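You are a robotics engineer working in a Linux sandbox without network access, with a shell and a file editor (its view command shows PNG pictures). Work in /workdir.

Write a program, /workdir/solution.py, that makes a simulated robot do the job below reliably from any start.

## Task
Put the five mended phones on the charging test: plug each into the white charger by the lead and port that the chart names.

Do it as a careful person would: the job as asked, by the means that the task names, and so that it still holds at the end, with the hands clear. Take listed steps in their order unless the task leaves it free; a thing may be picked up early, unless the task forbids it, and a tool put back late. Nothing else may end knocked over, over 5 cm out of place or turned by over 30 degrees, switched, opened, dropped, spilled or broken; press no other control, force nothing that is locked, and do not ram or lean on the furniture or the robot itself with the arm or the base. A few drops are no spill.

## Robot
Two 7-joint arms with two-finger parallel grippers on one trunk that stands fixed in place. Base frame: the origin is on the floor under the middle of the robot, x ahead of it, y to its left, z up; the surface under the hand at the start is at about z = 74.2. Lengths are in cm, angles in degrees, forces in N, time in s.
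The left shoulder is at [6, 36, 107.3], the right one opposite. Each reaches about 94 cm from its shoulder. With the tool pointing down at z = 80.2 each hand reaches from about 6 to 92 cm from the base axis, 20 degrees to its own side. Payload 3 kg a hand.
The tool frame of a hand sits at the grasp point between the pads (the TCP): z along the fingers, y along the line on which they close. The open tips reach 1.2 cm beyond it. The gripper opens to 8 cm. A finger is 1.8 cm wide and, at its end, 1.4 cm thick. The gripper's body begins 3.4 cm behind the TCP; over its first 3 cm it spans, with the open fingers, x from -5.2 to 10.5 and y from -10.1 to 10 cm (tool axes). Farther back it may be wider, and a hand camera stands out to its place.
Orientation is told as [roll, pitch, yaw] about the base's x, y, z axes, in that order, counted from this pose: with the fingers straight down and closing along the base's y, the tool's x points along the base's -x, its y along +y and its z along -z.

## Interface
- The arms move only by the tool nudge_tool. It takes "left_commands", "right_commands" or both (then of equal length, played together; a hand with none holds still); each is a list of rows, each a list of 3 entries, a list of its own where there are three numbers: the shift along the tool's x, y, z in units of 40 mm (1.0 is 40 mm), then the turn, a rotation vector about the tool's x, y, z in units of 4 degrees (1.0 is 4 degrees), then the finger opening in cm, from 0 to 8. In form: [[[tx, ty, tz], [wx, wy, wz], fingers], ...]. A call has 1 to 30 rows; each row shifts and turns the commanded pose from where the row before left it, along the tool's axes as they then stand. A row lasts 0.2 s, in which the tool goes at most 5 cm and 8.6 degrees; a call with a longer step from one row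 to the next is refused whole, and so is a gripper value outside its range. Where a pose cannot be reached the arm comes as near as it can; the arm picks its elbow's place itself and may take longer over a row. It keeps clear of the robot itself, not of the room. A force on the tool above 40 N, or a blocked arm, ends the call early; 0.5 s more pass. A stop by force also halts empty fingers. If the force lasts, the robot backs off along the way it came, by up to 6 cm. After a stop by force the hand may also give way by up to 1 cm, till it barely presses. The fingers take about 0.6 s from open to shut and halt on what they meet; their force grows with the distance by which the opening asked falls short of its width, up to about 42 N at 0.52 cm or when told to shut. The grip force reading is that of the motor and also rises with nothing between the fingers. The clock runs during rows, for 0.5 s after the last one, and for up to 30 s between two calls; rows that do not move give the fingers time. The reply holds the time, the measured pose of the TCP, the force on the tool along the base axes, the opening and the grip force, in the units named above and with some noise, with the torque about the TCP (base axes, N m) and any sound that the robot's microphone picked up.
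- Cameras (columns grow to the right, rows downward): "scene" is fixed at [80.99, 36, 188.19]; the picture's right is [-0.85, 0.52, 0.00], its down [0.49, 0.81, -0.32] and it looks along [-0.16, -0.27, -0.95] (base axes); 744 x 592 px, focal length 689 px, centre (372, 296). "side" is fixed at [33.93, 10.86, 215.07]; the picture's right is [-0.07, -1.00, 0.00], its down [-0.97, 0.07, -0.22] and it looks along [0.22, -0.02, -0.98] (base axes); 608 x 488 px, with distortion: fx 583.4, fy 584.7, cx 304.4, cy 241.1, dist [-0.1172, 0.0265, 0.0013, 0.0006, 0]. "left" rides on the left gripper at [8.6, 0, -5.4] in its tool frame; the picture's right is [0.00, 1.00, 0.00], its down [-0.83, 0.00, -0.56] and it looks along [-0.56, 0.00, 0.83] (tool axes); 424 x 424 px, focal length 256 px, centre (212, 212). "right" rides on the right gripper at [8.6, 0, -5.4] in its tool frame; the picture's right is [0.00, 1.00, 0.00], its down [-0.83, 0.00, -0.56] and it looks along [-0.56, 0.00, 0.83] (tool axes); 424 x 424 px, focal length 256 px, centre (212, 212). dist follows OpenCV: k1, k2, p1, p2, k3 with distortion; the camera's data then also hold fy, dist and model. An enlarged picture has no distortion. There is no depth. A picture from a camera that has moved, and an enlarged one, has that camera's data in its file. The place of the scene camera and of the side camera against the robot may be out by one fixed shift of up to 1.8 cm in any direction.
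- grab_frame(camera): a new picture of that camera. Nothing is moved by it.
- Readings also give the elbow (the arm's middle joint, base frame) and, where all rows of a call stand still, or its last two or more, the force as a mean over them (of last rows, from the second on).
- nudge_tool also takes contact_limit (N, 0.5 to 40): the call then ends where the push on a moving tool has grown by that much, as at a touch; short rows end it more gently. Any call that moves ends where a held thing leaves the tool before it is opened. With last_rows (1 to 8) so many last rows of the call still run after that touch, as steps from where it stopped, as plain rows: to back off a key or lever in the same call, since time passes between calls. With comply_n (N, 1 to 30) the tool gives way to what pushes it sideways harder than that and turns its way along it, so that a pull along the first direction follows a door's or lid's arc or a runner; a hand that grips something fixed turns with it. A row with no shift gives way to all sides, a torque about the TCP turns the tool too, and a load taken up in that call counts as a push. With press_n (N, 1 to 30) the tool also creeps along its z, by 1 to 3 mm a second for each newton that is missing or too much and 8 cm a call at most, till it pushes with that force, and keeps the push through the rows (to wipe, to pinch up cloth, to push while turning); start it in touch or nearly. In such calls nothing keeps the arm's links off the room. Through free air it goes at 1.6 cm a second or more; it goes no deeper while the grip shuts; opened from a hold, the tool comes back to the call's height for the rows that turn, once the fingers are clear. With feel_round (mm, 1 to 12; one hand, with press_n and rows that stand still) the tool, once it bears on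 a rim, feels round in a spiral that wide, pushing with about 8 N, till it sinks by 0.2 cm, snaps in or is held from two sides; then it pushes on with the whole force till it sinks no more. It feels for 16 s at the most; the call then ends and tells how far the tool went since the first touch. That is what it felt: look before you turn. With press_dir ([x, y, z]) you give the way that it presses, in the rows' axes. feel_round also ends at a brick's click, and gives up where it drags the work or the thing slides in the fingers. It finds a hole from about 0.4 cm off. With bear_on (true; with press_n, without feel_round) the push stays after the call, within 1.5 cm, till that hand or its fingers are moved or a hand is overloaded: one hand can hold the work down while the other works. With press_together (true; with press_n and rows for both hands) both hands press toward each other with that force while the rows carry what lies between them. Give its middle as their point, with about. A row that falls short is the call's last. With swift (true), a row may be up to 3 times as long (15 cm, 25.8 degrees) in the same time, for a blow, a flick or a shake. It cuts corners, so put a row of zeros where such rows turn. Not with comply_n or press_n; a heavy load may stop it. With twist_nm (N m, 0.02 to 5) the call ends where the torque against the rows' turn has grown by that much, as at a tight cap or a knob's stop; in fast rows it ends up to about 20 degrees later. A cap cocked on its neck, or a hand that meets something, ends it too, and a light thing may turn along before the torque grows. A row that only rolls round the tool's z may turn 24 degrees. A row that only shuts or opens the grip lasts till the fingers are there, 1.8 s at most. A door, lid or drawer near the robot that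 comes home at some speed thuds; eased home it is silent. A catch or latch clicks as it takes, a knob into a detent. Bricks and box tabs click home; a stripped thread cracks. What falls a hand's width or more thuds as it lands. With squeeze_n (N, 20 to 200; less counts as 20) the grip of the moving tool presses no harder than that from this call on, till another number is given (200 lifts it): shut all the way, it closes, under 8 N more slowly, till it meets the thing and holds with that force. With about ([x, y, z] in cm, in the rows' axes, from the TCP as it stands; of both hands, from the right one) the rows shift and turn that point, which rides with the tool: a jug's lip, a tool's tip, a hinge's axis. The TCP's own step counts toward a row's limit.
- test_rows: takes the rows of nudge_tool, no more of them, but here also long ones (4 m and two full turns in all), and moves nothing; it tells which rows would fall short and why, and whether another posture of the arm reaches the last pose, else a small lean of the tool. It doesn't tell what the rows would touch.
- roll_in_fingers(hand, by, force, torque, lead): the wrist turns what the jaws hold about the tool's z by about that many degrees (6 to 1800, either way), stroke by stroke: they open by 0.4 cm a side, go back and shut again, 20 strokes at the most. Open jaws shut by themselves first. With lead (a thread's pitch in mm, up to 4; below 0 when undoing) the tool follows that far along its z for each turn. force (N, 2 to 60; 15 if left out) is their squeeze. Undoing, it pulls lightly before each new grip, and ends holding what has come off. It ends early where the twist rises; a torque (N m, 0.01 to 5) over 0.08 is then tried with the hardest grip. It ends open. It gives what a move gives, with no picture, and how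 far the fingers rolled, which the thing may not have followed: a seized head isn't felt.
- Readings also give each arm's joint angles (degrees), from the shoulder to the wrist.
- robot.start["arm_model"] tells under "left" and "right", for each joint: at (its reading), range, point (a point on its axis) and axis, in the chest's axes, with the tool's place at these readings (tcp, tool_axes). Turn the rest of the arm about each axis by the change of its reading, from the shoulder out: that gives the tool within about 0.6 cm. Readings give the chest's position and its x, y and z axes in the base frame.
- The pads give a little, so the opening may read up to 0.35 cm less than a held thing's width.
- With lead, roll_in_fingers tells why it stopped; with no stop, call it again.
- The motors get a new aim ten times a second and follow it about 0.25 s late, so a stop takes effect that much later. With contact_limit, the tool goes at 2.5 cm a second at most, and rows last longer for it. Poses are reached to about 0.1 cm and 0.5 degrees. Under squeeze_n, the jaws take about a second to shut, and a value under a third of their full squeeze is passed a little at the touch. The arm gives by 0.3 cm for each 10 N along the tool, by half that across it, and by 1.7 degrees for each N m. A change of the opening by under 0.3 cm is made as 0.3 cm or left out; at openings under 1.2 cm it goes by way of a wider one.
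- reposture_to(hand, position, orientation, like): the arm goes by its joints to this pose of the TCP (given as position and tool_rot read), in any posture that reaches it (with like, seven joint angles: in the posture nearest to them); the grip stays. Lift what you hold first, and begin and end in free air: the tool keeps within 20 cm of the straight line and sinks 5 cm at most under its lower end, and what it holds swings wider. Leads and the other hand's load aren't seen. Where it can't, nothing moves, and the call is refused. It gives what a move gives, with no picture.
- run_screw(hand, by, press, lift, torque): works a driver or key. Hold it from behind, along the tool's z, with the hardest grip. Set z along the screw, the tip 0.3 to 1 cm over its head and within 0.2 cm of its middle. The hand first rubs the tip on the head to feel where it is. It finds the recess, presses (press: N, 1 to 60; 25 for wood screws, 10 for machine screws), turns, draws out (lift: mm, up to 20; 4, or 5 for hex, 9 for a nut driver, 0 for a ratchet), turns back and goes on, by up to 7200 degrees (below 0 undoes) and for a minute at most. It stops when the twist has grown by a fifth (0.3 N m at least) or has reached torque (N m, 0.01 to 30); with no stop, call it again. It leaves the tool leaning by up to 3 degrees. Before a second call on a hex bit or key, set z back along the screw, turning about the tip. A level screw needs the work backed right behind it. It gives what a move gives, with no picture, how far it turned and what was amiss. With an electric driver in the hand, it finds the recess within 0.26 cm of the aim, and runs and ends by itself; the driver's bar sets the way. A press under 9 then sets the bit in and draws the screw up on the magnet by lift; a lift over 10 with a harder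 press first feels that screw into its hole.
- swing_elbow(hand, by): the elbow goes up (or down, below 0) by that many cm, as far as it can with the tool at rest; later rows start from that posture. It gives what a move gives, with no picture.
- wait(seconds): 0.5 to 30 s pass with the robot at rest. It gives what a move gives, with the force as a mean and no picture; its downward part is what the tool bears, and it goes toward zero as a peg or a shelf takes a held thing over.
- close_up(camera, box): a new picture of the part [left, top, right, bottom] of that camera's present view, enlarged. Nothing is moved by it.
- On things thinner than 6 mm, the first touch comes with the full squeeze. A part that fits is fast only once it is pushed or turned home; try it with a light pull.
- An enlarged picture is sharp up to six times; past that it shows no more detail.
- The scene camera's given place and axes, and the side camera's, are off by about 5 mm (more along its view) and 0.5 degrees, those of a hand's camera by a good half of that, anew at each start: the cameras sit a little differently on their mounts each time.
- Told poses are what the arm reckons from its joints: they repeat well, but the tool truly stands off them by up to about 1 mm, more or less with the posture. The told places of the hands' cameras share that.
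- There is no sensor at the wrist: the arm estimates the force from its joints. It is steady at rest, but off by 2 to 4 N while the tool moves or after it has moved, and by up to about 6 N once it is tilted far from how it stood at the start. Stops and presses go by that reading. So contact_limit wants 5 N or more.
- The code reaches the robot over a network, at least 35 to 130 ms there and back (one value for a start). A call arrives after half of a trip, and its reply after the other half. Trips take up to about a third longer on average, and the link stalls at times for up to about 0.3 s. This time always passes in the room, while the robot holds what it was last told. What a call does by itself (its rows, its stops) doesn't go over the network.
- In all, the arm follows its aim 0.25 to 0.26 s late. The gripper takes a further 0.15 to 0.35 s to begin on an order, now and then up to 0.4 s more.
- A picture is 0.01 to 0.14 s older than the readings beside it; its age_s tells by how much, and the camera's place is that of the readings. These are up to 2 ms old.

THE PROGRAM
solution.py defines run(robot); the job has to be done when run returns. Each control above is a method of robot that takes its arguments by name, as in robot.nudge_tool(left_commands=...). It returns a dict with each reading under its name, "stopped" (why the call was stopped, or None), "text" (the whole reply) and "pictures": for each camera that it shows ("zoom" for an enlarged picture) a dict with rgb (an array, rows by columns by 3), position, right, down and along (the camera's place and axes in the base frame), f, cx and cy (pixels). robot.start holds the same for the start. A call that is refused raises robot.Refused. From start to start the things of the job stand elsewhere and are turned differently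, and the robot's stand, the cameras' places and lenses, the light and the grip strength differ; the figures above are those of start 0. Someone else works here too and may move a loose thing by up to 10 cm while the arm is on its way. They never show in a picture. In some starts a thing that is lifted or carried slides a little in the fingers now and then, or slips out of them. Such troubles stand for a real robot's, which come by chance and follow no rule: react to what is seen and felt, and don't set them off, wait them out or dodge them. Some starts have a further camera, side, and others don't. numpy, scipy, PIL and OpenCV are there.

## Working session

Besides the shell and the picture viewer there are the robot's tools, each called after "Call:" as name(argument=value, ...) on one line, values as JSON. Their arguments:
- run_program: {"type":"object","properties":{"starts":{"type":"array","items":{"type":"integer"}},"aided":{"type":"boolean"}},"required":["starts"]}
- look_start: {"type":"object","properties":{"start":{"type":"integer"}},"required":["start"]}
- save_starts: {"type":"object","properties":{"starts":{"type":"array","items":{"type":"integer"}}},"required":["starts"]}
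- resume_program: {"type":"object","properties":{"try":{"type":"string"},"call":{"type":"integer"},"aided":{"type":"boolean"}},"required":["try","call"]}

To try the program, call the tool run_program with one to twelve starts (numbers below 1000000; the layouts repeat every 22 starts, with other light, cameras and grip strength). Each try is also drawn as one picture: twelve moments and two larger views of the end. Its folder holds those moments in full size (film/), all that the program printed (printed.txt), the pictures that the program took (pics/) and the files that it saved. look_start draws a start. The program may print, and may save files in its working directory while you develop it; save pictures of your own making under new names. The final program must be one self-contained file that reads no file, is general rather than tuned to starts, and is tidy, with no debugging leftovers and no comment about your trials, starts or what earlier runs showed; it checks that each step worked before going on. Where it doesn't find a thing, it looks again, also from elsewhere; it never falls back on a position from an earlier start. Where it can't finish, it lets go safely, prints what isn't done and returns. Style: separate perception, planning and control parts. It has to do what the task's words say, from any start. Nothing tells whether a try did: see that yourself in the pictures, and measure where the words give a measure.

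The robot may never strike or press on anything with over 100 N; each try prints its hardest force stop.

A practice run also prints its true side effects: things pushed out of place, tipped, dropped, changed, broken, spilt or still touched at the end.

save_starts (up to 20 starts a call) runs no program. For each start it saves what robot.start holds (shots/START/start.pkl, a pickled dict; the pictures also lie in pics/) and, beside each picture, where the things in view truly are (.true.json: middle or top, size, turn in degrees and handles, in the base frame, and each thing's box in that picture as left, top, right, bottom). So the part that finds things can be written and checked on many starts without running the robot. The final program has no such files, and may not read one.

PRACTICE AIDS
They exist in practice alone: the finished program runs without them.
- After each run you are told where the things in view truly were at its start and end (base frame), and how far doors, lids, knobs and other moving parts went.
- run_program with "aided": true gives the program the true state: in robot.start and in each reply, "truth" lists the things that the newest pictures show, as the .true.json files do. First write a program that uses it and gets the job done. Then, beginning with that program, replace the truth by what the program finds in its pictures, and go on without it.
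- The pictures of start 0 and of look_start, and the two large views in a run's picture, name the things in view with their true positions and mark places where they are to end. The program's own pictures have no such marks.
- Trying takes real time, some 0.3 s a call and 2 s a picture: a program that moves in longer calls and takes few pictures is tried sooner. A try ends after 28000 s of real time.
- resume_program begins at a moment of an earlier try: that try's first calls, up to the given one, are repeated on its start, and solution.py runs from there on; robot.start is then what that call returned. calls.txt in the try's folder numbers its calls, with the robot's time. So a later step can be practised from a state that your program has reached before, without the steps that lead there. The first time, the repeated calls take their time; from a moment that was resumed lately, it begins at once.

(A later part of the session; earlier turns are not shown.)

Call:
run_program(starts=[154,156,158,159,161,163,165,168,172,174,157,171], aided=true)

```text
start 154: the program ran to its end; ended at 1099 s after 584 calls; force stops 0; side effects: none; picture: runs/059_start154/film.png
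truly, at the start (base frame, cm): green lead middle [62.8, 32.6, 74.4]; large green plug middle [57.3, 23.7, 74.6], turned 160.0 degrees; oval green plug middle [61.4, 22.2, 74.5], turned 160.0 degrees; red lead middle [52.2, 26.8, 74.3]; large red plug middle [47.1, 17.6, 74.4], turned 164.0 degrees; small red plug middle [51.4, 16.4, 74.3], turned 163.0 degrees; yellow lead middle [63.4, -1.0, 74.4]; large yellow plug middle [60.8, 9.1, 74.6], turned 2.0 degrees; oval yellow plug middle [65.2, 9.2, 74.5], turned 2.0 degrees; white lead middle [59.3, -20.2, 74.4]; large white plug middle [56.7, -10.0, 74.6], turned 1.0 degrees; small white plug middle [61.1, -10.0, 74.5], turned 1.0 degrees; blue lead middle [56.1, -15.0, 74.5]; large blue plug middle [55.2, -4.7, 74.6], turned -7.0 degrees; oval blue plug middle [59.6, -5.1, 74.5], turned -7.0 degrees; mended phone middle [82.5, -6.2, 80.0], turned -90.0 degrees
truly, at the end (base frame, cm): green lead middle [63.5, 20.3, 76.4]; large green plug middle [69.7, 12.6, 76.4], turned -90.0 degrees; oval green plug middle [75.5, 24.2, 80.0], turned -90.0 degrees; red lead middle [64.8, 11.9, 77.0]; large red plug middle [69.8, 5.4, 76.4], turned -90.0 degrees; small red plug middle [75.4, 16.6, 80.1], turned -90.0 degrees; yellow lead middle [63.8, 9.6, 76.2]; large yellow plug middle [69.7, 16.2, 76.4], turned -90.0 degrees; oval yellow plug middle [75.5, 9.0, 80.0], turned -90.0 degrees; white lead middle [63.8, -1.0, 76.4]; large white plug middle [69.8, 1.8, 76.4], turned -90.0 degrees; small white plug middle [75.4, 1.4, 80.1], turned -90.0 degrees; blue lead middle [63.7, -0.1, 76.4]; large blue plug middle [69.8, 9.0, 76.4], turned -90.0 degrees; oval blue plug middle [75.4, -6.2, 80.0], turned -90.0 degrees
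All five phones are plugged in as the chart says.

start 156: the program ran to its end; ended at 1204 s after 584 calls; force stops 0; side effects: none; picture: runs/059_start156/film.png
truly, at the start (base frame, cm): green lead middle [58.5, 34.4, 74.4]; large green plug middle [58.2, 23.9, 74.6], turned -170.0 degrees; oval green plug middle [62.5, 24.7, 74.5], turned -170.0 degrees; red lead middle [47.1, 22.9, 74.2]; large red plug middle [46.5, 12.5, 74.4], turned -171.0 degrees; small red plug middle [50.9, 13.2, 74.3], turned -171.0 degrees; yellow lead middle [62.0, 0.5, 74.4]; large yellow plug middle [59.8, 10.8, 74.6], turned 0.0 degrees; oval yellow plug middle [64.2, 10.7, 74.5], turned 0.0 degrees; white lead middle [51.7, -11.2, 74.3]; large white plug middle [48.9, -1.1, 74.4], turned 3.0 degrees; small white plug middle [53.2, -1.0, 74.3], turned 4.0 degrees; blue lead middle [62.0, -14.1, 74.5]; large blue plug middle [58.6, -4.2, 74.6], turned 7.0 degrees; oval blue plug middle [63.0, -3.7, 74.6], turned 7.0 degrees; main board middle [62.5, -34.3, 75.6], turned -90.0 degrees
truly, at the end (base frame, cm): green lead middle [63.5, 20.2, 76.3]; large green plug middle [69.8, 12.6, 76.4], turned -90.0 degrees; oval green plug middle [75.4, 24.2, 80.0], turned -90.0 degrees; red lead middle [64.6, 11.9, 76.9]; large red plug middle [69.7, 5.4, 76.4], turned -90.0 degrees; small red plug middle [75.4, 16.6, 80.0], turned -90.0 degrees; yellow lead middle [63.5, 10.3, 76.2]; large yellow plug middle [69.7, 16.2, 76.4], turned -90.0 degrees; oval yellow plug middle [75.4, 9.0, 80.0], turned -90.0 degrees; white lead middle [63.4, 0.6, 76.2]; large white plug middle [69.7, 1.8, 76.4], turned -90.0 degrees; small white plug middle [75.4, 1.4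, 80.1], turned -90.0 degrees; blue lead middle [63.7, -0.2, 76.5]; large blue plug middle [69.7, 9.0, 76.4], turned -90.0 degrees; oval blue plug middle [75.4, -6.2, 80.0], turned -90.0 degrees
All five phones are plugged in as the chart says.

start 158: the program ran to its end; ended at 881 s after 460 calls; force stops 0; side effects: none; picture: runs/059_start158/film.png
truly, at the start (base frame, cm): green lead middle [58.0, 35.3, 74.4]; large green plug middle [52.6, 26.3, 74.6], turned 161.0 degrees; oval green plug middle [56.7, 24.9, 74.5], turned 161.0 degrees; red lead middle [47.9, 37.7, 74.4]; large red plug middle [43.9, 28.0, 74.6], turned 170.0 degrees; small red plug middle [48.3, 27.4, 74.5], turned 170.0 degrees; yellow lead middle [49.5, 9.4, 74.4]; large yellow plug middle [49.5, 18.4, 74.6], turned -13.0 degrees; oval yellow plug middle [53.7, 17.4, 74.5], turned -13.0 degrees; white lead middle [39.0, -13.0, 74.2]; large white plug middle [41.7, -2.9, 74.4], turned -27.0 degrees; small white plug middle [45.6, -4.9, 74.5], turned -27.0 degrees; blue lead middle [54.0, -5.9, 74.4]; large blue plug middle [48.7, 3.1, 74.6], turned 19.0 degrees; oval blue plug middle [52.9, 4.5, 74.6], turned 18.0 degrees; mended phone middle [72.5, 24.2, 80.0], turned -90.0 degrees
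truly, at the end (base frame, cm): green lead middle [53.5, 20.2, 76.3]; large green plug middle [59.8, 12.6, 76.4], turned -90.0 degrees; oval green plug middle [65.5, 24.1, 80.0], turned -90.0 degrees; red lead middle [53.5, 13.1, 76.5]; large red plug middle [59.7, 5.4, 76.4], turned -90.0 degrees; small red plug middle [65.4, 16.6, 80.0], turned -90.0 degrees; yellow lead middle [54.2, 10.5, 76.3]; large yellow plug middle [59.8, 16.2, 76.4], turned -90.0 degrees; oval yellow plug middle [65.5, 8.9, 80.0], turned -90.0 degrees; white lead middle [53.8, -1.1, 76.4]; large white plug middle [59.7, 1.8, 76.4], turned -90.0 degrees; small white plug middle [65.4, 1.3, 80.1], turned -90.0 degrees; blue lead middle [53.7, -0.1, 76.3]; large blue plug middle [59.8, 9.0, 76.4], turned -90.0 degrees; oval blue plug middle [65.4, -6.2, 80.0], turned -90.0 degrees
All five phones are plugged in as the chart says.

start 159: the program ran to its end; ended at 995 s after 512 calls; force stops 0; side effects: none; picture: runs/059_start159/film.png
truly, at the start (base frame, cm): green lead middle [71.4, 36.0, 74.4]; large green plug middle [74.8, 26.1, 74.6], turned -148.0 degrees; oval green plug middle [78.7, 28.4, 74.5], turned -147.0 degrees; red lead middle [63.1, 37.3, 74.4]; large red plug middle [61.5, 26.6, 74.6], turned 175.0 degrees; small red plug middle [65.3, 27.6, 74.5], turned -177.0 degrees; yellow lead middle [62.4, 10.0, 74.4]; large yellow plug middle [66.0, 19.8, 74.6], turned -32.0 degrees; oval yellow plug middle [69.7, 17.4, 74.5], turned -32.0 degrees; white lead middle [65.4, -5.4, 74.4]; large white plug middle [63.8, 4.6, 74.6], turned 1.0 degrees; small white plug middle [68.0, 4.8, 74.5], turned 3.0 degrees; blue lead middle [71.6, -16.0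, 74.4]; large blue plug middle [68.5, -6.0, 74.6], turned 5.0 degrees; oval blue plug middle [72.9, -5.7, 74.5], turned 5.0 degrees; main board middle [67.5, -34.3, 75.6], turned -90.0 degrees
truly, at the end (base frame, cm): green lead middle [68.5, 20.3, 76.3]; large green plug middle [74.7, 12.6, 76.4], turned -90.0 degrees; oval green plug middle [80.4, 24.2, 80.0], turned -90.0 degrees; red lead middle [68.5, 12.9, 76.3]; large red plug middle [74.7, 5.4, 76.4], turned -90.0 degrees; small red plug middle [80.4, 16.6, 80.0], turned -90.0 degrees; yellow lead middle [68.5, 10.1, 76.2]; large yellow plug middle [74.7, 16.2, 76.4], turned -90.0 degrees; oval yellow plug middle [80.4, 9.0, 80.0], turned -90.0 degrees; white lead middle [68.5, 0.2, 76.2]; large white plug middle [74.7, 1.8, 76.4], turned -90.0 degrees; small white plug middle [80.4, 1.4, 80.1], turned -90.0 degrees; blue lead middle [70.5, 0.7, 77.7]; large blue plug middle [74.7, 9.0, 76.4], turned -90.0 degrees; oval blue plug middle [80.4, -6.2, 80.0], turned -90.0 degrees
All five phones are plugged in as the chart says.

start 161: the program ran to its end; ended at 1008 s after 523 calls; force stops 0; side effects: none; picture: runs/059_start161/film.png
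truly, at the start (base frame, cm): green lead middle [72.0, 29.2, 74.4]; large green plug middle [70.0, 18.9, 74.6], turned -179.0 degrees; oval green plug middle [74.4, 19.0, 74.5], turned -179.0 degrees; red lead middle [45.2, 17.4, 74.2]; large red plug middle [47.0, 7.1, 74.4], turned -158.0 degrees; small red plug middle [51.1, 8.8, 74.3], turned -158.0 degrees; yellow lead middle [59.9, -12.7, 74.4]; large yellow plug middle [60.9, -1.9, 74.6], turned -33.0 degrees; oval yellow plug middle [64.6, -4.4, 74.5], turned -33.0 degrees; white lead middle [56.3, -23.0, 74.4]; large white plug middle [51.7, -13.6, 74.4], turned 14.0 degrees; small white plug middle [56.0, -12.6, 74.5], turned 14.0 degrees; blue lead middle [64.5, -22.9, 74.4]; large blue plug middle [63.0, -12.5, 74.6], turned -4.0 degrees; oval blue plug middle [67.4, -12.8, 74.5], turned -4.0 degrees; mended phone middle [82.5, 14.2, 80.0], turned -90.0 degrees
truly, at the end (base frame, cm): green lead middle [63.5, 10.2, 76.3]; large green plug middle [69.7, 2.6, 76.4], turned -90.0 degrees; oval green plug middle [75.4, 14.2, 80.0], turned -90.0 degrees; red lead middle [63.5, 2.9, 76.2]; large red plug middle [69.7, -4.6, 76.4], turned -90.0 degrees; small red plug middle [75.4, 6.6, 80.0], turned -90.0 degrees; yellow lead middle [64.0, -0.8, 76.2]; large yellow plug middle [69.7, 6.2, 76.4], turned -90.0 degrees; oval yellow plug middle [75.4, -1.1, 80.0], turned -90.0 degrees; white lead middle [63.5, -10.4, 76.3]; large white plug middle [69.7, -8.2, 76.4], turned -90.0 degrees; small white plug middle [75.4, -8.6, 80.0], turned -90.0 degrees; blue lead middle [63.7, -10.1, 76.4]; large blue plug middle [69.7, -1.0, 76.4], turned -90.0 degrees; oval blue plug middle [75.4, -16.1, 80.0], turned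 -90.0 degrees
All five phones are plugged in as the chart says.

start 163: the program ran to its end; ended at 1030 s after 529 calls; force stops 0; side effects: none; picture: runs/059_start163/film.png
truly, at the start (base frame, cm): green lead middle [60.9, 25.5, 74.4]; large green plug middle [62.6, 15.2, 74.6], turned -159.0 degrees; oval green plug middle [66.7, 16.8, 74.5], turned -159.0 degrees; red lead middle [51.5, 25.4, 74.4]; large red plug middle [49.8, 15.0, 74.6], turned -177.0 degrees; small red plug middle [54.2, 15.3, 74.5], turned -177.0 degrees; yellow lead middle [51.8, -15.7, 74.4]; large yellow plug middle [48.2, -5.9, 74.4], turned -20.0 degrees; oval yellow plug middle [52.3, -7.4, 74.5], turned -20.0 degrees; white lead middle [46.4, -24.0, 74.2]; large white plug middle [45.4, -13.6, 74.4], turned -6.0 degrees; small white plug middle [49.7, -14.1, 74.5], turned -6.0 degrees; blue lead middle [66.9, -32.3, 74.4]; large blue plug middle [64.4, -22.2, 74.6], turned 2.0 degrees; oval blue plug middle [68.8, -22.1, 74.5], turned 2.0 degrees; mended phone middle [77.5, 14.2, 80.0], turned -90.0 degrees
truly, at the end (base frame, cm): green lead middle [58.5, 10.3, 76.3]; large green plug middle [64.8, 2.6, 76.4], turned -90.0 degrees; oval green plug middle [70.4, 14.2, 80.0], turned -90.0 degrees; red lead middle [58.4, 2.8, 76.3]; large red plug middle [64.7, -4.6, 76.4], turned -90.0 degrees; small red plug middle [70.4, 6.6, 80.0], turned -90.0 degrees; yellow lead middle [58.9, -0.1, 76.2]; large yellow plug middle [64.7, 6.2, 76.4], turned -90.0 degrees; oval yellow plug middle [70.5, -1.0, 80.0], turned -90.0 degrees; white lead middle [58.4, -9.6, 76.4]; large white plug middle [64.8, -8.2, 76.4], turned -90.0 degrees; small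 white plug middle [70.4, -8.6, 80.1], turned -90.0 degrees; blue lead middle [58.8, -10.2, 76.4]; large blue plug middle [64.7, -1.0, 76.4], turned -90.0 degrees; oval blue plug middle [70.4, -16.2, 80.0], turned -90.0 degrees
All five phones are plugged in as the chart says.

start 165: the program ran to its end; ended at 955 s after 510 calls; force stops 0; side effects: none; picture: runs/059_start165/film.png
truly, at the start (base frame, cm): green lead middle [64.7, 26.8, 74.4]; large green plug middle [63.2, 16.4, 74.6], turned -176.0 degrees; oval green plug middle [67.5, 16.7, 74.5], turned -176.0 degrees; red lead middle [50.8, 20.3, 74.2]; large red plug middle [47.6, 10.3, 74.4], turned 175.0 degrees; small red plug middle [52.0, 10.0, 74.3], turned 175.0 degrees; yellow lead middle [62.3, -0.7, 74.4]; large yellow plug middle [60.1, 9.6, 74.6], turned 0.0 degrees; oval yellow plug middle [64.5, 9.5, 74.5], turned 0.0 degrees; white lead middle [54.2, -21.8, 74.3]; large white plug middle [54.2, -11.4, 74.6], turned -12.0 degrees; small white plug middle [58.5, -12.4, 74.5], turned -12.0 degrees; blue lead middle [77.3, -28.0, 74.4]; large blue plug middle [70.3, -20.2, 74.6], turned 30.0 degrees; oval blue plug middle [74.1, -18.1, 74.5], turned 30.0 degrees; main board middle [62.5, -44.3, 75.6], turned -90.0 degrees
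truly, at the end (base frame, cm): green lead middle [63.3, 8.9, 76.5]; large green plug middle [69.7, 2.6, 76.4], turned -90.0 degrees; oval green plug middle [75.5, 14.1, 80.0], turned -90.0 degrees; red lead middle [63.4, 2.9, 76.3]; large red plug middle [69.7, -4.6, 76.4], turned -90.0 degrees; small red plug middle [75.4, 6.6, 80.0], turned -90.0 degrees; yellow lead middle [63.2, 2.1, 76.3]; large yellow plug middle [69.8, 6.2, 76.4], turned -90.0 degrees; oval yellow plug middle [75.4, -1.0, 80.0], turned -90.0 degrees; white lead middle [63.3, -9.5, 76.4]; large white plug middle [69.7, -8.2, 76.4], turned -90.0 degrees; small white plug middle [75.4, -8.6, 80.0], turned -90.0 degrees; blue lead middle [63.7, -10.2, 76.3]; large blue plug middle [69.7, -1.0, 76.4], turned -89.0 degrees; oval blue plug middle [75.4, -16.2, 80.0], turned -90.0 degrees
All five phones are plugged in as the chart says.

start 168: the program ran to its end; ended at 996 s after 513 calls; force stops 0; side effects: none; picture: runs/059_start168/film.png
truly, at the start (base frame, cm): green lead middle [58.9, 34.0, 74.4]; large green plug middle [58.3, 23.5, 74.6], turned -171.0 degrees; oval green plug middle [62.6, 24.2, 74.5], turned -171.0 degrees; red lead middle [41.1, 15.4, 74.2]; large red plug middle [41.4, 4.9, 74.4], turned -166.0 degrees; small red plug middle [45.7, 6.0, 74.3], turned -166.0 degrees; yellow lead middle [61.9, 6.9, 74.4]; large yellow plug middle [56.3, 15.3, 74.6], turned 30.0 degrees; oval yellow plug middle [60.2, 17.5, 74.5], turned 30.0 degrees; white lead middle [60.0, -27.7, 74.5]; large white plug middle [54.3, -18.6, 74.6], turned 20.0 degrees; small white plug middle [58.8, -17.8, 74.5], turned 21.0 degrees; blue lead middle [65.7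, -24.5, 74.5]; large blue plug middle [65.1, -14.5, 74.6], turned -9.0 degrees; oval blue plug middle [69.1, -14.4, 74.5], turned -8.0 degrees; mended phone middle [77.5, 19.2, 80.0], turned -90.0 degrees
truly, at the end (base frame, cm): green lead middle [58.4, 15.2, 76.2]; large green plug middle [64.7, 7.6, 76.4], turned -90.0 degrees; oval green plug middle [70.4, 19.1, 80.0], turned -90.0 degrees; red lead middle [58.4, 7.7, 76.2]; large red plug middle [64.7, 0.4, 76.4], turned -90.0 degrees; small red plug middle [70.4, 11.6, 80.0], turned -90.0 degrees; yellow lead middle [58.1, 6.7, 76.3]; large yellow plug middle [64.7, 11.2, 76.4], turned -90.0 degrees; oval yellow plug middle [70.4, 3.9, 80.0], turned -90.0 degrees; white lead middle [58.8, -6.0, 76.3]; large white plug middle [64.7, -3.2, 76.4], turned -90.0 degrees; small white plug middle [70.4, -3.6, 80.1], turned -90.0 degrees; blue lead middle [58.7, -5.2, 76.4]; large blue plug middle [64.7, 4.0, 76.4], turned -90.0 degrees; oval blue plug middle [70.4, -11.3, 80.0], turned -90.0 degrees
Trying again: a move was stopped: stopped in row 11 (left hand): the held thing left the tool; the commanded pose is now the measured one
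All five phones are plugged in as the chart says.

start 172: the program ran to its end; ended at 1117 s after 578 calls; force stops 1, the hardest at 40 N; side effects: none; picture: runs/059_start172/film.png
truly, at the start (base frame, cm): green lead middle [70.5, 31.5, 74.4]; large green plug middle [62.8, 24.3, 74.6], turned 145.0 degrees; oval green plug middle [66.5, 21.8, 74.5], turned 145.0 degrees; red lead middle [46.2, 23.0, 74.2]; large red plug middle [42.3, 13.2, 74.4], turned 171.0 degrees; small red plug middle [46.7, 12.6, 74.3], turned 171.0 degrees; yellow lead middle [53.2, -9.3, 74.4]; large yellow plug middle [55.0, 1.3, 74.6], turned -28.0 degrees; oval yellow plug middle [58.8, -0.8, 74.5], turned -28.0 degrees; white lead middle [46.2, -17.1, 74.2]; large white plug middle [46.1, -6.6, 74.4], turned -12.0 degrees; small white plug middle [50.4, -7.6, 74.5], turned -12.0 degrees; blue lead middle [65.8, -15.4, 74.4]; large blue plug middle [58.9, -7.5, 74.6], turned 29.0 degrees; oval blue plug middle [62.7, -5.4, 74.5], turned 29.0 degrees; main board middle [57.5, -39.3, 75.6], turned -90.0 degrees
truly, at the end (base frame, cm): green lead middle [59.9, 15.3, 76.6]; large green plug middle [64.8, 7.6, 76.4], turned 90.0 degrees; oval green plug middle [70.5, 19.2, 80.0], turned 90.0 degrees; red lead middle [58.5, 7.8, 76.4]; large red plug middle [64.7, 0.4, 76.4], turned -90.0 degrees; small red plug middle [70.4, 11.6, 80.0], turned -90.0 degrees; yellow lead middle [58.6, 4.9, 76.2]; large yellow plug middle [64.8, 11.2, 76.4], turned -90.0 degrees; oval yellow plug middle [70.4, 4.0, 80.0], turned -90.0 degrees; white lead middle [58.5, -5.0, 76.4]; large white plug middle [64.7, -3.2, 76.4], turned -90.0 degrees; small white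 plug middle [70.4, -3.6, 80.1], turned -90.0 degrees; blue lead middle [58.8, -5.2, 76.4]; large blue plug middle [64.7, 4.0, 76.4], turned -90.0 degrees; oval blue plug middle [70.4, -11.2, 80.0], turned -90.0 degrees
Trying again: the fingers do not hold the lead properly: 0.35 cm
All five phones are plugged in as the chart says.

start 174: the program ran to its end; ended at 890 s after 461 calls; force stops 0; side effects: none; picture: runs/059_start174/film.png
truly, at the start (base frame, cm): green lead middle [67.2, 35.8, 74.4]; large green plug middle [63.5, 26.1, 74.6], turned 171.0 degrees; oval green plug middle [67.8, 25.4, 74.5], turned 171.0 degrees; red lead middle [42.4, 21.3, 74.2]; large red plug middle [47.1, 12.0, 74.4], turned -141.0 degrees; small red plug middle [50.5, 14.8, 74.3], turned -141.0 degrees; yellow lead middle [61.8, -2.2, 74.4]; large yellow plug middle [54.1, 4.9, 74.6], turned 35.0 degrees; oval yellow plug middle [57.7, 7.4, 74.5], turned 35.0 degrees; white lead middle [48.8, -14.2, 74.2]; large white plug middle [50.5, -3.8, 74.4], turned -22.0 degrees; small white plug middle [54.5, -5.5, 74.6], turned -22.0 degrees; blue lead middle [67.3, -15.2, 74.4]; large blue plug middle [63.8, -5.4, 74.6], turned 5.0 degrees; oval blue plug middle [68.5, -4.7, 74.5], turned 6.0 degrees; main board middle [62.5, -34.3, 75.6], turned -90.0 degrees
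truly, at the end (base frame, cm): green lead middle [63.4, 20.2, 76.3]; large green plug middle [69.7, 12.6, 76.4], turned -90.0 degrees; oval green plug middle [75.5, 24.2, 80.0], turned -90.0 degrees; red lead middle [63.4, 12.8, 76.5]; large red plug middle [69.8, 5.4, 76.4], turned -90.0 degrees; small red plug middle [75.4, 16.6, 80.0], turned -90.0 degrees; yellow lead middle [63.2, 11.5, 76.2]; large yellow plug middle [69.8, 16.2, 76.4], turned -90.0 degrees; oval yellow plug middle [75.4, 9.0, 80.0], turned -90.0 degrees; white lead middle [63.3, 1.0, 76.3]; large white plug middle [69.7, 1.8, 76.4], turned -90.0 degrees; small white plug middle [75.4, 1.4, 80.0], turned -90.0 degrees; blue lead middle [63.8, 0.0, 76.2]; large blue plug middle [69.7, 9.0, 76.4], turned -90.0 degrees; oval blue plug middle [75.4, -6.2, 80.0], turned -90.0 degrees
All five phones are plugged in as the chart says.

start 157: the program ran to its end; ended at 1086 s after 561 calls; force stops 0; side effects: none; picture: runs/059_start157/film.png
truly, at the start (base frame, cm): green lead middle [66.4, 29.1, 74.4]; large green plug middle [60.3, 20.6, 74.6], turned 157.0 degrees; oval green plug middle [64.3, 18.9, 74.5], turned 157.0 degrees; red lead middle [36.1, 12.8, 74.2]; large red plug middle [37.7, 2.5, 74.4], turned -159.0 degrees; small red plug middle [41.8, 4.1, 74.3], turned -159.0 degrees; yellow lead middle [51.6, 4.3, 74.4]; large yellow plug middle [52.8, 14.7, 74.6], turned -19.0 degrees; oval yellow plug middle [57.0, 13.3, 74.5], turned -19.0 degrees; white lead middle [37.4, -20.8, 74.2]; large white plug middle [42.0, -11.5, 74.4], turned -39.0 degrees; small white plug middle [45.4, -14.3, 74.5], turned -39.0 degrees; blue lead middle [57.8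, -17.7, 74.4]; large blue plug middle [53.5, -8.2, 74.6], turned 12.0 degrees; oval blue plug middle [57.8, -7.3, 74.5], turned 12.0 degrees; mended phone middle [72.5, 14.2, 80.0], turned -90.0 degrees
truly, at the end (base frame, cm): green lead middle [53.5, 10.3, 76.4]; large green plug middle [59.8, 2.6, 76.4], turned -90.0 degrees; oval green plug middle [65.5, 14.2, 80.0], turned -90.0 degrees; red lead middle [53.4, 2.8, 76.4]; large red plug middle [59.7, -4.6, 76.4], turned -90.0 degrees; small red plug middle [65.4, 6.6, 80.0], turned -90.0 degrees; yellow lead middle [53.1, 1.3, 76.4]; large yellow plug middle [59.7, 6.2, 76.4], turned -90.0 degrees; oval yellow plug middle [65.5, -1.0, 80.0], turned -90.0 degrees; white lead middle [53.8, -11.1, 76.4]; large white plug middle [59.7, -8.2, 76.4], turned -90.0 degrees; small white plug middle [65.4, -8.6, 80.1], turned -90.0 degrees; blue lead middle [53.8, -10.1, 76.3]; large blue plug middle [59.7, -1.0, 76.4], turned -90.0 degrees; oval blue plug middle [65.4, -16.2, 80.0], turned -90.0 degrees
All five phones are plugged in as the chart says.

start 171: the program ran to its end; ended at 1714 s after 829 calls; force stops 0; side effects: none; picture: runs/059_start171/film.png
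truly, at the start (base frame, cm): green lead middle [66.0, 38.5, 74.5]; large green plug middle [68.4, 28.2, 74.6], turned -154.0 degrees; oval green plug middle [72.3, 30.2, 74.5], turned -154.0 degrees; red lead middle [63.4, 37.7, 74.6]; large red plug middle [57.1, 29.3, 74.4], turned 155.0 degrees; small red plug middle [61.0, 27.6, 74.6], turned 153.0 degrees; yellow lead middle [68.6, 4.4, 74.4]; large yellow plug middle [64.5, 14.1, 74.6], turned 11.0 degrees; oval yellow plug middle [68.9, 14.9, 74.5], turned 11.0 degrees; white lead middle [64.1, -14.5, 74.5]; large white plug middle [63.4, -3.8, 74.6], turned -8.0 degrees; small white plug middle [67.5, -4.9, 74.6], turned -8.0 degrees; blue lead middle [66.4, -8.4, 74.5]; large blue plug middle [65.4, 2.1, 74.6], turned -7.0 degrees; oval blue plug middle [69.7, 1.5, 74.6], turned -6.0 degrees; main board middle [67.5, -29.3, 75.6], turned -90.0 degrees
truly, at the end (base frame, cm): green lead middle [70.1, 25.4, 77.2]; large green plug middle [74.6, 17.6, 76.4], turned 88.0 degrees; oval green plug middle [80.5, 29.2, 80.0], turned 90.0 degrees; red lead middle [68.4, 17.9, 76.4]; large red plug middle [74.7, 10.4, 76.4], turned -90.0 degrees; small red plug middle [80.4, 21.5, 80.0], turned -90.0 degrees; yellow lead middle [68.7, 14.7, 76.3]; large yellow plug middle [74.8, 21.2, 76.4], turned -90.0 degrees; oval yellow plug middle [80.5, 14.0, 80.0], turned -90.0 degrees; white lead middle [68.4, 6.0, 76.3]; large white plug middle [74.7, 6.8, 76.4], turned -90.0 degrees; small white plug middle [80.4, 6.4, 80.0], turned -89.0 degrees; blue lead middle [70.3, 4.4, 76.9]; large blue plug middle [74.7, 14.0, 76.4], turned 90.0 degrees; oval blue plug middle [80.4, -1.2, 80.0], turned 90.0 degrees
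Trying again: the plug does not go in
Trying again: the fingers do not hold the lead properly: 0.34 cm
Trying again: a move was stopped: stopped in row 23 (left hand): the force on the tool changed by as much as was asked; the commanded pose now lies on the row's line, as far along as the tool got
All five phones are plugged in as the chart says.
```

```bash
cd /workdir; cp -r src src_059; rm -rf runs/059*/pics; cat dev/tr.sh; for s in 168 172 171; do echo == $s; dev/tr.sh 059_start$s | cut -c1-260; done
```

```text
#!/bin/bash
# tr.sh RUN : steps and troubles only
grep -E "STEP|TROUBLE|   \. |PUSH_HOME|CRASH|swing|!ERR|!true|held .*score 0\.[0-7]" /workdir/runs/$1/log.txt | sed -E "s/^\[([0-9]+) [0-9]+s\]/\1/; s/stopped in row [0-9]+ \((left|right) hand\): //g; s/pitch\/turn\/head/pth/; s/, /,/g; s/ cpu[0-9.]+//; s/the commanded pose.*//; s/'//g; s/\.0([] ,)])/\1/g; s/ (goal None|way \[\]|cord 0 )/ /g; s/\|(0\.9[0-9]|1\.00)\)/)/g; s/contact_limit/cl/; s/(STEP \w)\w+ (\w)\w+ (\w)\w+/\1\U\2\E\3/; s/([0-9]\.[0-9])[0-9]/\1/g; s/a move was stopped: //; s/the force on the tool changed by as much as was asked/contact/" | awk -v a=${2:-0} -v b=${3:-99999} '$1>=a && $1<=b' | cut -c1-${W:-170}
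== 168
42 STEP yLr cost 9.6 at [14.3,10.9] pth 0 0 120 goal ([20.4,15.5],120) way LOW []
68 STEP yLr cost 4.3 at [20.4,15.6] pth -15 0 119  way [([25,-14],75),([22,-1],55)] 107
108 STEP rLl cost 14.8 at [29.6,1.4] pth -15 0 -76  way [([29,9],-70),([25,-4],-35)]
151 STEP gLl cost 18.7 at [12.9,19.8] pth -15 0 -81  way [([19,20],-114),([24,7],-64)]
191 STEP wLr cost 22.3 at [16.4,-23.0] pth -15 0 110  way [([31,-8],45),([22,1],5)]
233 STEP bLr cost 21.7 at [6.4,-17.3] pth -15 0 47  way [([35,-4],36),([24,4],11)]
284 STEP wSl cost 0.4 at [33.1,-12.0] pth -15 0 -123  
324 STEP bSl cost 0 at [35.6,-7.3] pth -15 0 -136  
366 STEP gSl cost 0 at [17.9,18.3] pth -15 0 67  
402 STEP rSr cost 0.4 at [28.9,13.0] pth -15 0 106  
440 STEP ySl cost 3.4 at [23.6,-12.5] pth -15 0 -87  
449    . l {cl: 8.0} [47.1,-7.9,84.6] [0,-15.1,-87] F [0.4,1.1,0.1] 0 [the held thing left the tool; ]
449 TROUBLE the held thing left the tool; 
465 STEP ySl cost 6 at [26.4,-13.6] pth -15 0 -103  
== 172
43 STEP yLr cost 5.3 at [16.2,-3.0] pth -15 0 63  way [([32,-7],54),([24,4],34)]
83 STEP rLl cost 18.5 at [28.5,9.7] pth -15 0 -99  way [([29,9],-70),([25,-3],-35)]
130 STEP wLr cost 23.4 at [25.0,-10.7] pth -15 0 78  way [([29,-18],73),([25,-5],33)]
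132   swing True right [46,-5,94] 78 [46,4,-9,135,1,42,-42] off 13 strain 0 room 70.4 [] 
172 STEP bLr cost 23.7 at [11.9,-11.8] pth 0 0 119 goal ([14.9,-19.3],119) way LOW []
198 STEP bLr cost 18.8 at [15.1,-19.0] pth -15 0 137  way [([19,-20],108),([23,-7],68)]
238 STEP gLl cost 32.1 cord 5 at [3.7,26.7] pth -15 0 -123 goal ([12.6,27],-123) way LOW []
246    . l {} [67.4,30.8,75.6] [0,-15,-123.1] F [-0.8,-0.9,2.5] 0.3 [the force on the tool passed its limit at 40 N (the readings are from after the stop); ]
246 TROUBLE the fingers do not hold the lead properly: 0.3 cm
263 STEP gLl cost 54.1 cord 8 at [1.9,29.1] pth 0 0 -123 goal ([28.7,15],0) 
273    . l {cl: 8.0} [42.5,18.7,75.9] [0,0.1,0] F [-1.1,-0.8,1.7] 0.1 [contact; ]
290 STEP gLr cost 43.9 cord 4 at [24.7,13.1] pth -15 180 5 goal ([21.4,-30],0) way [([38,-13],-94),([39,-26],-54)] 100
324 STEP gLr cost 20.4 at [16.9,-29.7] pth -15 0 -24  way [([33,2],42),([23,11],7)]
375 STEP bSr cost 0 at [16.0,-21.6] pth -15 0 -68  
411 STEP gSl cost 0.4 at [33.5,-6.8] pth -15 0 -126  
451 STEP wSl cost 0 at [26.9,-20.4] pth -15 0 -96  
490 STEP rSr cost 0.4 at [28.7,13.5] pth -15 0 109  
531 STEP ySl cost 0.4 at [30.7,-10.3] pth -15 0 -124  
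== 171
43 STEP yLr cost 14.9 at [16.2,-0.1] pth 0 0 100 goal ([23.7,-3.1],40) way LOW []
72 STEP yLl cost 10.1 at [23.6,-2.5] pth -15 0 76  way [([28,-4],74),([24,9],34)]
130 TROUBLE the plug does not go in
139    . l {cl: 8.0} [56.9,10.4,76.1] [-0.1,-15.8,75.8] F [-1.8,0.3,2.7] 1.4 [contact; ]
156 STEP yLr cost 25.5 cord 2 at [26.3,-7.4] pth -15 0 84 goal ([18.5,-0],1) way [([32,-17],105),([36,-4],60)]
191 STEP yLl cost 3.7 at [14.6,-0.6] pth -15 0 -37  way [([28,-4],74),([24,9],34)]
232 STEP rLl cost 29.1 at [23.2,16.0] pth -15 0 -113  way [([23,14],-93),([24,0],-53)]
273 SCENE d029 gL(13,15,-17|0.8) gS(-) !true [12.7 17.3] z74.5 t90 rS(20,15,33) yS(24,-11,-80) wL(18,-18,82) wS(16,-18,98|0.7) bL(17,-12,98) bS(19,-13,118)
273 STEP gLl cost 35.9 cord 2 at [16.6,16.4] pth -15 0 -9 goal ([19.8,25.6],-9) way LOW []
280 TROUBLE the fingers do not hold the lead properly: 0.3 cm
301 STEP wLl cost 52.8 cord 10 at [19.8,-30.0] pth -15 180 79 goal ([27.4,25.5],1) 
330 STEP wLl cost 20.4 at [18.1,19.0] pth -15 0 -47  way [([31,-3],32),([20,4],-8)]
370 STEP bLr cost 25.7 cord 3 at [18.4,-12.8] pth 0 0 80 goal ([19.2,-15],1) way [([27,-28],135),([36,-19],75)]
405 STEP bLl cost 20.2 at [14.6,-16.4] pth -15 0 22  way [([27,-19],21),([15,-14],46)]
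445 STEP gLl cost 58.1 cord 11 at [25.0,12.9] pth -15 0 37 goal ([29,-21],1) 
473 STEP gLl cost 18.9 at [18.2,-10.5] pth -15 0 55  way [([34,1],40),([23,9],10)]
513 SCENE d052 gS(-) !true [6.7 7.8] z74.8 t76 rS(21,15,67) yS(24,-11,-81) wS(33,-9,-131) bS(33,-17,-162)
525 SCENE d053 gS(-) !true [6.7 7.8] z74.8 t76 rS(21,15,66) yS(24,-11,-81) wS(33,-9,-131|0.8) bS(33,-17,-162)
538 SCENE d054 gS(9,7,19|0.6) !ERR 1.7 13 rS(21,15,66) yS(24,-11,-80) wS(33,-10,-129|0.8) bS(33,-17,-159)
538 STEP gSl cost 22.6 cord 6 at [15.7,3.5] pth -15 0 32 goal ([28.5,5],-150) 
548    . l {cl: 8.0} [49.7,15.8,85.1] [0.3,-15.3,-127.7] F [3.1,0.5,0] 0.2 [contact; ]
548 TROUBLE contact; 
580 STEP bSr cost 35.4 at [32.7,-16.6] pth -15 0 -161  
621 STEP gSl cost 41.3 cord 2 at [12.6,-0.2] pth -15 0 18 goal ([32,3.1],-150) 
648 STEP gSl cost 0 at [34.7,0.9] pth -15 0 -124  
684 STEP wSl cost 0 at [33.0,-9.4] pth -15 0 -131  
720 STEP rSl cost 3 at [20.6,14.6] pth -15 0 68  
757 STEP ySl cost 3 at [23.6,-10.7] pth -15 0 -82  
786 STEP STICKS True
791 PUSH_HOME yellow small
```

```bash
cd /workdir; sed -n '/^\[238 /,/^\[263 /p' runs/059_start172/log.txt | cut -c1-330; echo; sed -n '/^\[72 /,/^\[156 /p;/^\[273 /,/^\[301 /p' runs/059_start171/log.txt | cut -c1-260; sed -n '/^\[757 /,$p' runs/059_start171/log.txt | cut -c1-260; grep -h "grip" runs/059*/log.txt runs/058*/log.txt| awk '$4<0.6' | awk '{print $4,$5}' | tr '\n' ';'
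```

```text
[238 457s] SCENE d024 gL(8,21,-123|0.97) gS(4,18,-125|0.97) rS(29,13,109|0.98) yS(31,-10,-123|0.97) wS(27,-21,-95|0.80) bS(16,-22,-68|0.95) cpu7.6
[238 457s] STEP green large left cost 32.1 cord 5.0 at [3.78, 26.74] pitch/turn/head -15.0 0.0 -123 goal ([12.6, 27.0], -123) way LOW []
[242 474s]   aim d025
[246 480s]    . l {} [67.41, 30.84, 75.62] [0.0, -15.0, -123.1] F [-0.8, -0.9, 2.5] 0.35 ['stopped in row 1 (left hand): the force on the tool passed its limit at 40 N (the readings are from after the stop); ']
[246 481s]   grip 0.35 0.3
[246 481s] TROUBLE the fingers do not hold the lead properly: 0.35 cm
[263 495s] SCENE d026 gL(8,21,-123|0.97) gS(4,18,-123|0.98) rS(29,14,108|0.99) yS(31,-10,-124|0.98) wS(27,-20,-96|0.83) bS(16,-22,-67|0.97) cpu6.9

[72 85s] SCENE d003 gL(12,15,-65|0.98) gS(8,17,-62|0.94) rL(23,16,-113|0.99) rS(19,14,-116|0.98) yL(24,-3,76|0.98) yS(12,1,91|0.96) wL(18,-18,84|1.00) wS(14,-19,85|1.00) bL(16,-12,83|0.97) bS(14,-13,102|0.96) cpu10.1
[72 85s] STEP yellow large left cost 10.16 cord 0.0 at [23.69, -2.58] pitch/turn/head -15.0 0.0 76 goal None way [([28.0, -4.0], 74), ([24.0, 9.0], 34)]
[75 102s]   aim d004 err [-0.17, -0.02] 0 z 74.4 tilt 90
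[79 110s]   grip 1.49 29.2
[91 157s]   port d005 [75.48, 21.12, 76.35] moved [-0.05, -0.07, -0.05] score 0.99
[92 157s]   held d006 [-0.03, -0.22] up -1.0 roll -2.0 score 0.98 true [0.12, -0.25] up 1
[94 160s]   port d007 [75.48, 21.1, 76.34] sight [0.0, -0.02, -0.01] score 1.0
[96 168s]   seat True off [0.42, 0.01, -0.36] pushes 0.78
[97 168s]   held d008 [-0.33, -0.29] up 8.0 roll -2.0 score 0.9 true [-0.86, -0.03] up 6
[99 173s]   home 1.43 [74.43, 21.15, 77.48]
[106 186s]   port d009 [75.53, 21.15, 76.33] moved [0.0, -0.04, -0.07] score 1.0
[107 186s]   held d010 [-0.38, -0.28] up 7.5 roll -2.0 score 1.0 true [-0.75, -0.03] up 7
[109 189s]   port d011 [75.53, 21.13, 76.32] sight [0.0, -0.02, -0.01] score 0.99
[111 196s]   seat True off [-0.04, -0.01, -0.12] pushes 1.24
[112 196s]   held d012 [-0.37, -0.27] up 5.5 roll -2.0 score 0.9 true [-0.85, 0.04] up -4
[114 201s]   home 1.48 [74.38, 21.15, 77.5]
[121 214s]   port d013 [75.48, 21.13, 76.35] moved [-0.05, -0.06, -0.05] score 1.0
[122 214s]   held d014 [-0.33, -0.31] up 5.0 roll -2.0 score 1.0 true [-0.87, 0.01] up 4
[124 216s]   port d015 [75.48, 21.16, 76.33] sight [-0.0, 0.03, -0.02] score 0.99
[126 224s]   seat True off [0.05, -0.04, -0.15] pushes 1.15
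[127 224s]   held d016 [-0.33, -0.31] up 2.5 roll -2.0 score 0.9 true [-0.84, 0.01] up -4
[129 229s]   home 1.49 [74.31, 21.16, 77.52]
[130 232s] TROUBLE the plug does not go in
[139 273s]    . l {'contact_limit': 8.0} [56.98, 10.48, 76.16] [-0.1, -15.8, 75.8] F [-1.8, 0.3, 2.7] 1.49 ['stopped in row 5 (left hand): contact; ']
[156 288s] SCENE d017 gL(12,15,-64|0.99) gS(8,17,-62|0.93) rL(23,16,-113|0.99) rS(19,14,-115|0.98) yL(25,-4,63|0.97) yS(23,-2,106|0.93) wL(18,-18,84|0.92) wS(16,-18,98|0.74) bL(17,-12,98|0.96) bS(19,-13,118|0.95) cpu6.7
[273 572s] SCENE d029 gL(13,15,-17|0.88) gS(-) !true [12.7 17.3] z74.5 t90 rS(20,15,33|0.99) yS(24,-11,-80|0.98) wL(18,-18,82|0.92) wS(16,-18,98|0.73) bL(17,-12,98|0.96) bS(19,-13,118|0.94) cpu7.3
[273 572s] STEP green large left cost 35.94 cord 2.0 at [16.6, 16.47] pitch/turn/head -15.0 0.0 -9 goal ([19.8, 25.6], -9) way LOW []
[275 586s]   aim d030
[278 592s]   sink 0.12
[279 594s]   grip 0.29 28.9
[280 596s] TROUBLE the fingers do not hold the lead properly: 0.34 cm
[301 615s] SCENE d031 gL(13,16,-19|0.99) gS(13,18,12|0.98) rS(20,14,49|0.99) yS(24,-11,-81|0.98) wL(18,-18,83|0.92) wS(16,-18,98|0.74) bL(17,-12,98|0.96) bS(19,-13,118|0.94) cpu7.3
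[757 1570s] SCENE d083 yS(24,-11,-82|0.98) cpu2.8
[757 1570s] STEP yellow small left cost 3.0 cord 0.0 at [23.65, -10.76] pitch/turn/head -15.0 0.0 -82 goal None way []
[759 1577s]   aim d084 err [-0.06, -0.01] -2 z 74.3 tilt 90
[763 1585s]   grip 1.08 29.0
[771 1607s]   port d085 [81.19, 13.93, 80.01] moved [0.3, -0.01, -0.04] score 0.97
[772 1607s]   held d086 [0.04, -0.19] up 0.0 roll 2.0 score 0.98 true [0.24, -0.21] up 0
[774 1610s]   port d087 [81.19, 13.93, 79.99] sight [0.0, 0.0, -0.02] score 0.99
[776 1618s]   seat True off [0.47, -0.02, -0.31] pushes 0.73
[777 1618s]   held d088 [-0.43, -0.28] up 12.0 roll 2.0 score 0.99 true [-0.79, 0.02] up 9
[779 1622s]   home 1.46 [80.24, 13.85, 81.25]
[786 1642s]   home 0.01~ 0.45~ 1.51 [80.24, 13.83, 81.28]
[786 1642s] STEP STICKS True
[791 1651s]   gap d089 yellow small (0.49, 0.94) true [80.83, 13.88, 79.9] port [81.19, 13.93, 79.99]
[791 1651s] PUSH_HOME yellow small
[794 1660s]   grip 1.08 29.3
[795 1660s]   held d090 [-0.07, -0.17] up 6.0 roll 0.0 score 1.0 true [-0.0, -0.08] up 6
[798 1670s]   home 0.67s 1.49s [80.1, 13.87, 81.19]
[803 1680s]   gap d091 green small (0.06, 0.93) true [81.22, 29.2, 80.0] port [81.17, 29.12, 80.0]
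[805 1681s]   gap d092 red small (0.1, 0.94) true [81.12, 21.5, 80.0] port [81.22, 21.53, 79.96]
[807 1683s]   gap d093 yellow small (0.1, 0.96) true [81.22, 14.0, 80.0] port [81.19, 13.93, 79.99]
[809 1685s]   gap d094 white small (0.09, 0.79) true [81.13, 6.39, 80.0] port [81.15, 6.32, 80.04]
[814 1695s]   gap d095 blue small (0.12, 0.95) true [81.12, -1.2, 80.0] port [81.19, -1.11, 80.03]
[819 1704s]   gap d096 yellow large (-0.03, 0.82) true [75.55, 21.2, 76.4] port [75.53, 21.12, 76.36]
[821 1705s]   gap d097 green large (0.03, 0.99) true [75.35, 17.62, 76.4] port [75.46, 17.54, 76.36]
[823 1707s]   gap d098 blue large (-0.07, 0.98) true [75.45, 14.0, 76.4] port [75.44, 13.93, 76.38]
[825 1708s]   gap d099 red large (-0.09, 0.99) true [75.45, 10.4, 76.4] port [75.41, 10.32, 76.36]
[827 1710s]   gap d100 white large (0.01, 0.91) true [75.45, 6.8, 76.4] port [75.49, 6.7, 76.37]
[829 1714s] END real 1303 cpu 195 elbow 21.8
0.2 28.8;0.2 28.8;0.2 36.0;0.22 31.9;0.17 44.0;0.24 28.2;0.24 29.0;0.29 28.9;0.22 29.1;0.24 29.7;0.24 29.3;0.24 29.1;0.22 29.3;0.35 0.3;0.19 41.2;0.19 41.0;0.2 40.5;0.19 36.7;0.21 37.5;0.18 37.2;0.22 25.6;0.2 28.4;0.23 28.3;0.16 39.0;0.2 38.6;0.18 28.5;0.21 28.7;0.24 28.1;0.24 27.5;0.19 41.2;0.37 30.6;0.22 31.1;0.25 30.3;0.25 30.9;0.22 31.3;0.19 31.2;0.19 31.2;0.18 37.4;0.17 36.8;
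```

```bash
cd /workdir; cat dev/see.py; ls runs/059_start172/ | tr '\n' ' '
```

```text
import sys
exec(open('/workdir/dev/lib.py').read())
run=sys.argv[1]; cols=int(sys.argv[2]); w=int(sys.argv[3]); ims=[]
for n in sys.argv[4:]:
    d=dump(run,int(n))
    for v in d['views']:
        i=bgr(v.rgb); i=cv2.resize(i,(w,int(w*i.shape[0]/i.shape[1])),interpolation=cv2.INTER_AREA); cv2.putText(i,n,(5,20),0,.6,(0,255,255),2); ims.append(i)
sheet(ims,cols,w)
calls.txt d001_scene.pkl d002_aim.pkl d003_port.pkl d004_held.pkl d005_port.pkl d006_scene.pkl d007_aim.pkl d008_port.pkl d009_held.pkl d010_port.pkl d011_held.pkl d012_scene.pkl d013_aim.pkl d014_port.pkl d015_held.pkl d016_port.pkl d017_scene.pkl d018_aim.pkl d019_scene.pkl d020_aim.pkl d021_port.pkl d022_held.pkl d023_port.pkl d024_scene.pkl d025_aim.pkl d026_scene.pkl d027_aim.pkl d028_scene.pkl d029_aim.pkl d030_scene.pkl d031_aim.pkl d032_port.pkl d033_held.pkl d034_port.pkl d035_scene.pkl d036_gap.pkl d037_gap.pkl d038_gap.pkl d039_gap.pkl d040_gap.pkl d041_aim.pkl d042_port.pkl d043_held.pkl d044_port.pkl d045_scene.pkl d046_aim.pkl d047_port.pkl d048_port.pkl d049_held.pkl d050_port.pkl d051_scene.pkl d052_aim.pkl d053_port.pkl d054_held.pkl d055_port.pkl d056_scene.pkl d057_aim.pkl d058_port.pkl d059_held.pkl d060_port.pkl d061_scene.pkl d062_aim.pkl d063_port.pkl d064_held.pkl d065_port.pkl d066_gap.pkl d067_gap.pkl d068_gap.pkl d069_gap.pkl d070_gap.pkl d071_gap.pkl d072_gap.pkl d073_gap.pkl d074_gap.pkl d075_gap.pkl film film.png log.txt printed.txt solution.py 
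```

```bash
cd /workdir; OMP_NUM_THREADS=1 python dev/see.py 059_start172 3 420 24 25 27; sed -n 240,250p runs/059_start172/calls.txt | cut -c1-400; ls v | head -30; grep -l "passed its limit" runs/*/log.txt
```

```text
240 472.6 s reposture_to
241 474.0 s nudge_tool
242 474.1 s close_up
243 475.9 s nudge_tool
244 477.5 s nudge_tool
245 480.2 s nudge_tool
246 481.2 s nudge_tool
247 482.6 s nudge_tool
248 483.7 s nudge_tool
249 485.4 s nudge_tool
250 487.8 s nudge_tool
a.png
b.png
m0.png
m12.png
m18.png
m6.png
new.txt
o0.png
o1.png
old.txt
t.png
t1.png
ts.txt
runs/018_start34/log.txt
runs/019_start39/log.txt
runs/020_start25/log.txt
runs/020_start39/log.txt
runs/024_start25/log.txt
runs/024_start48/log.txt
runs/059_start172/log.txt
```

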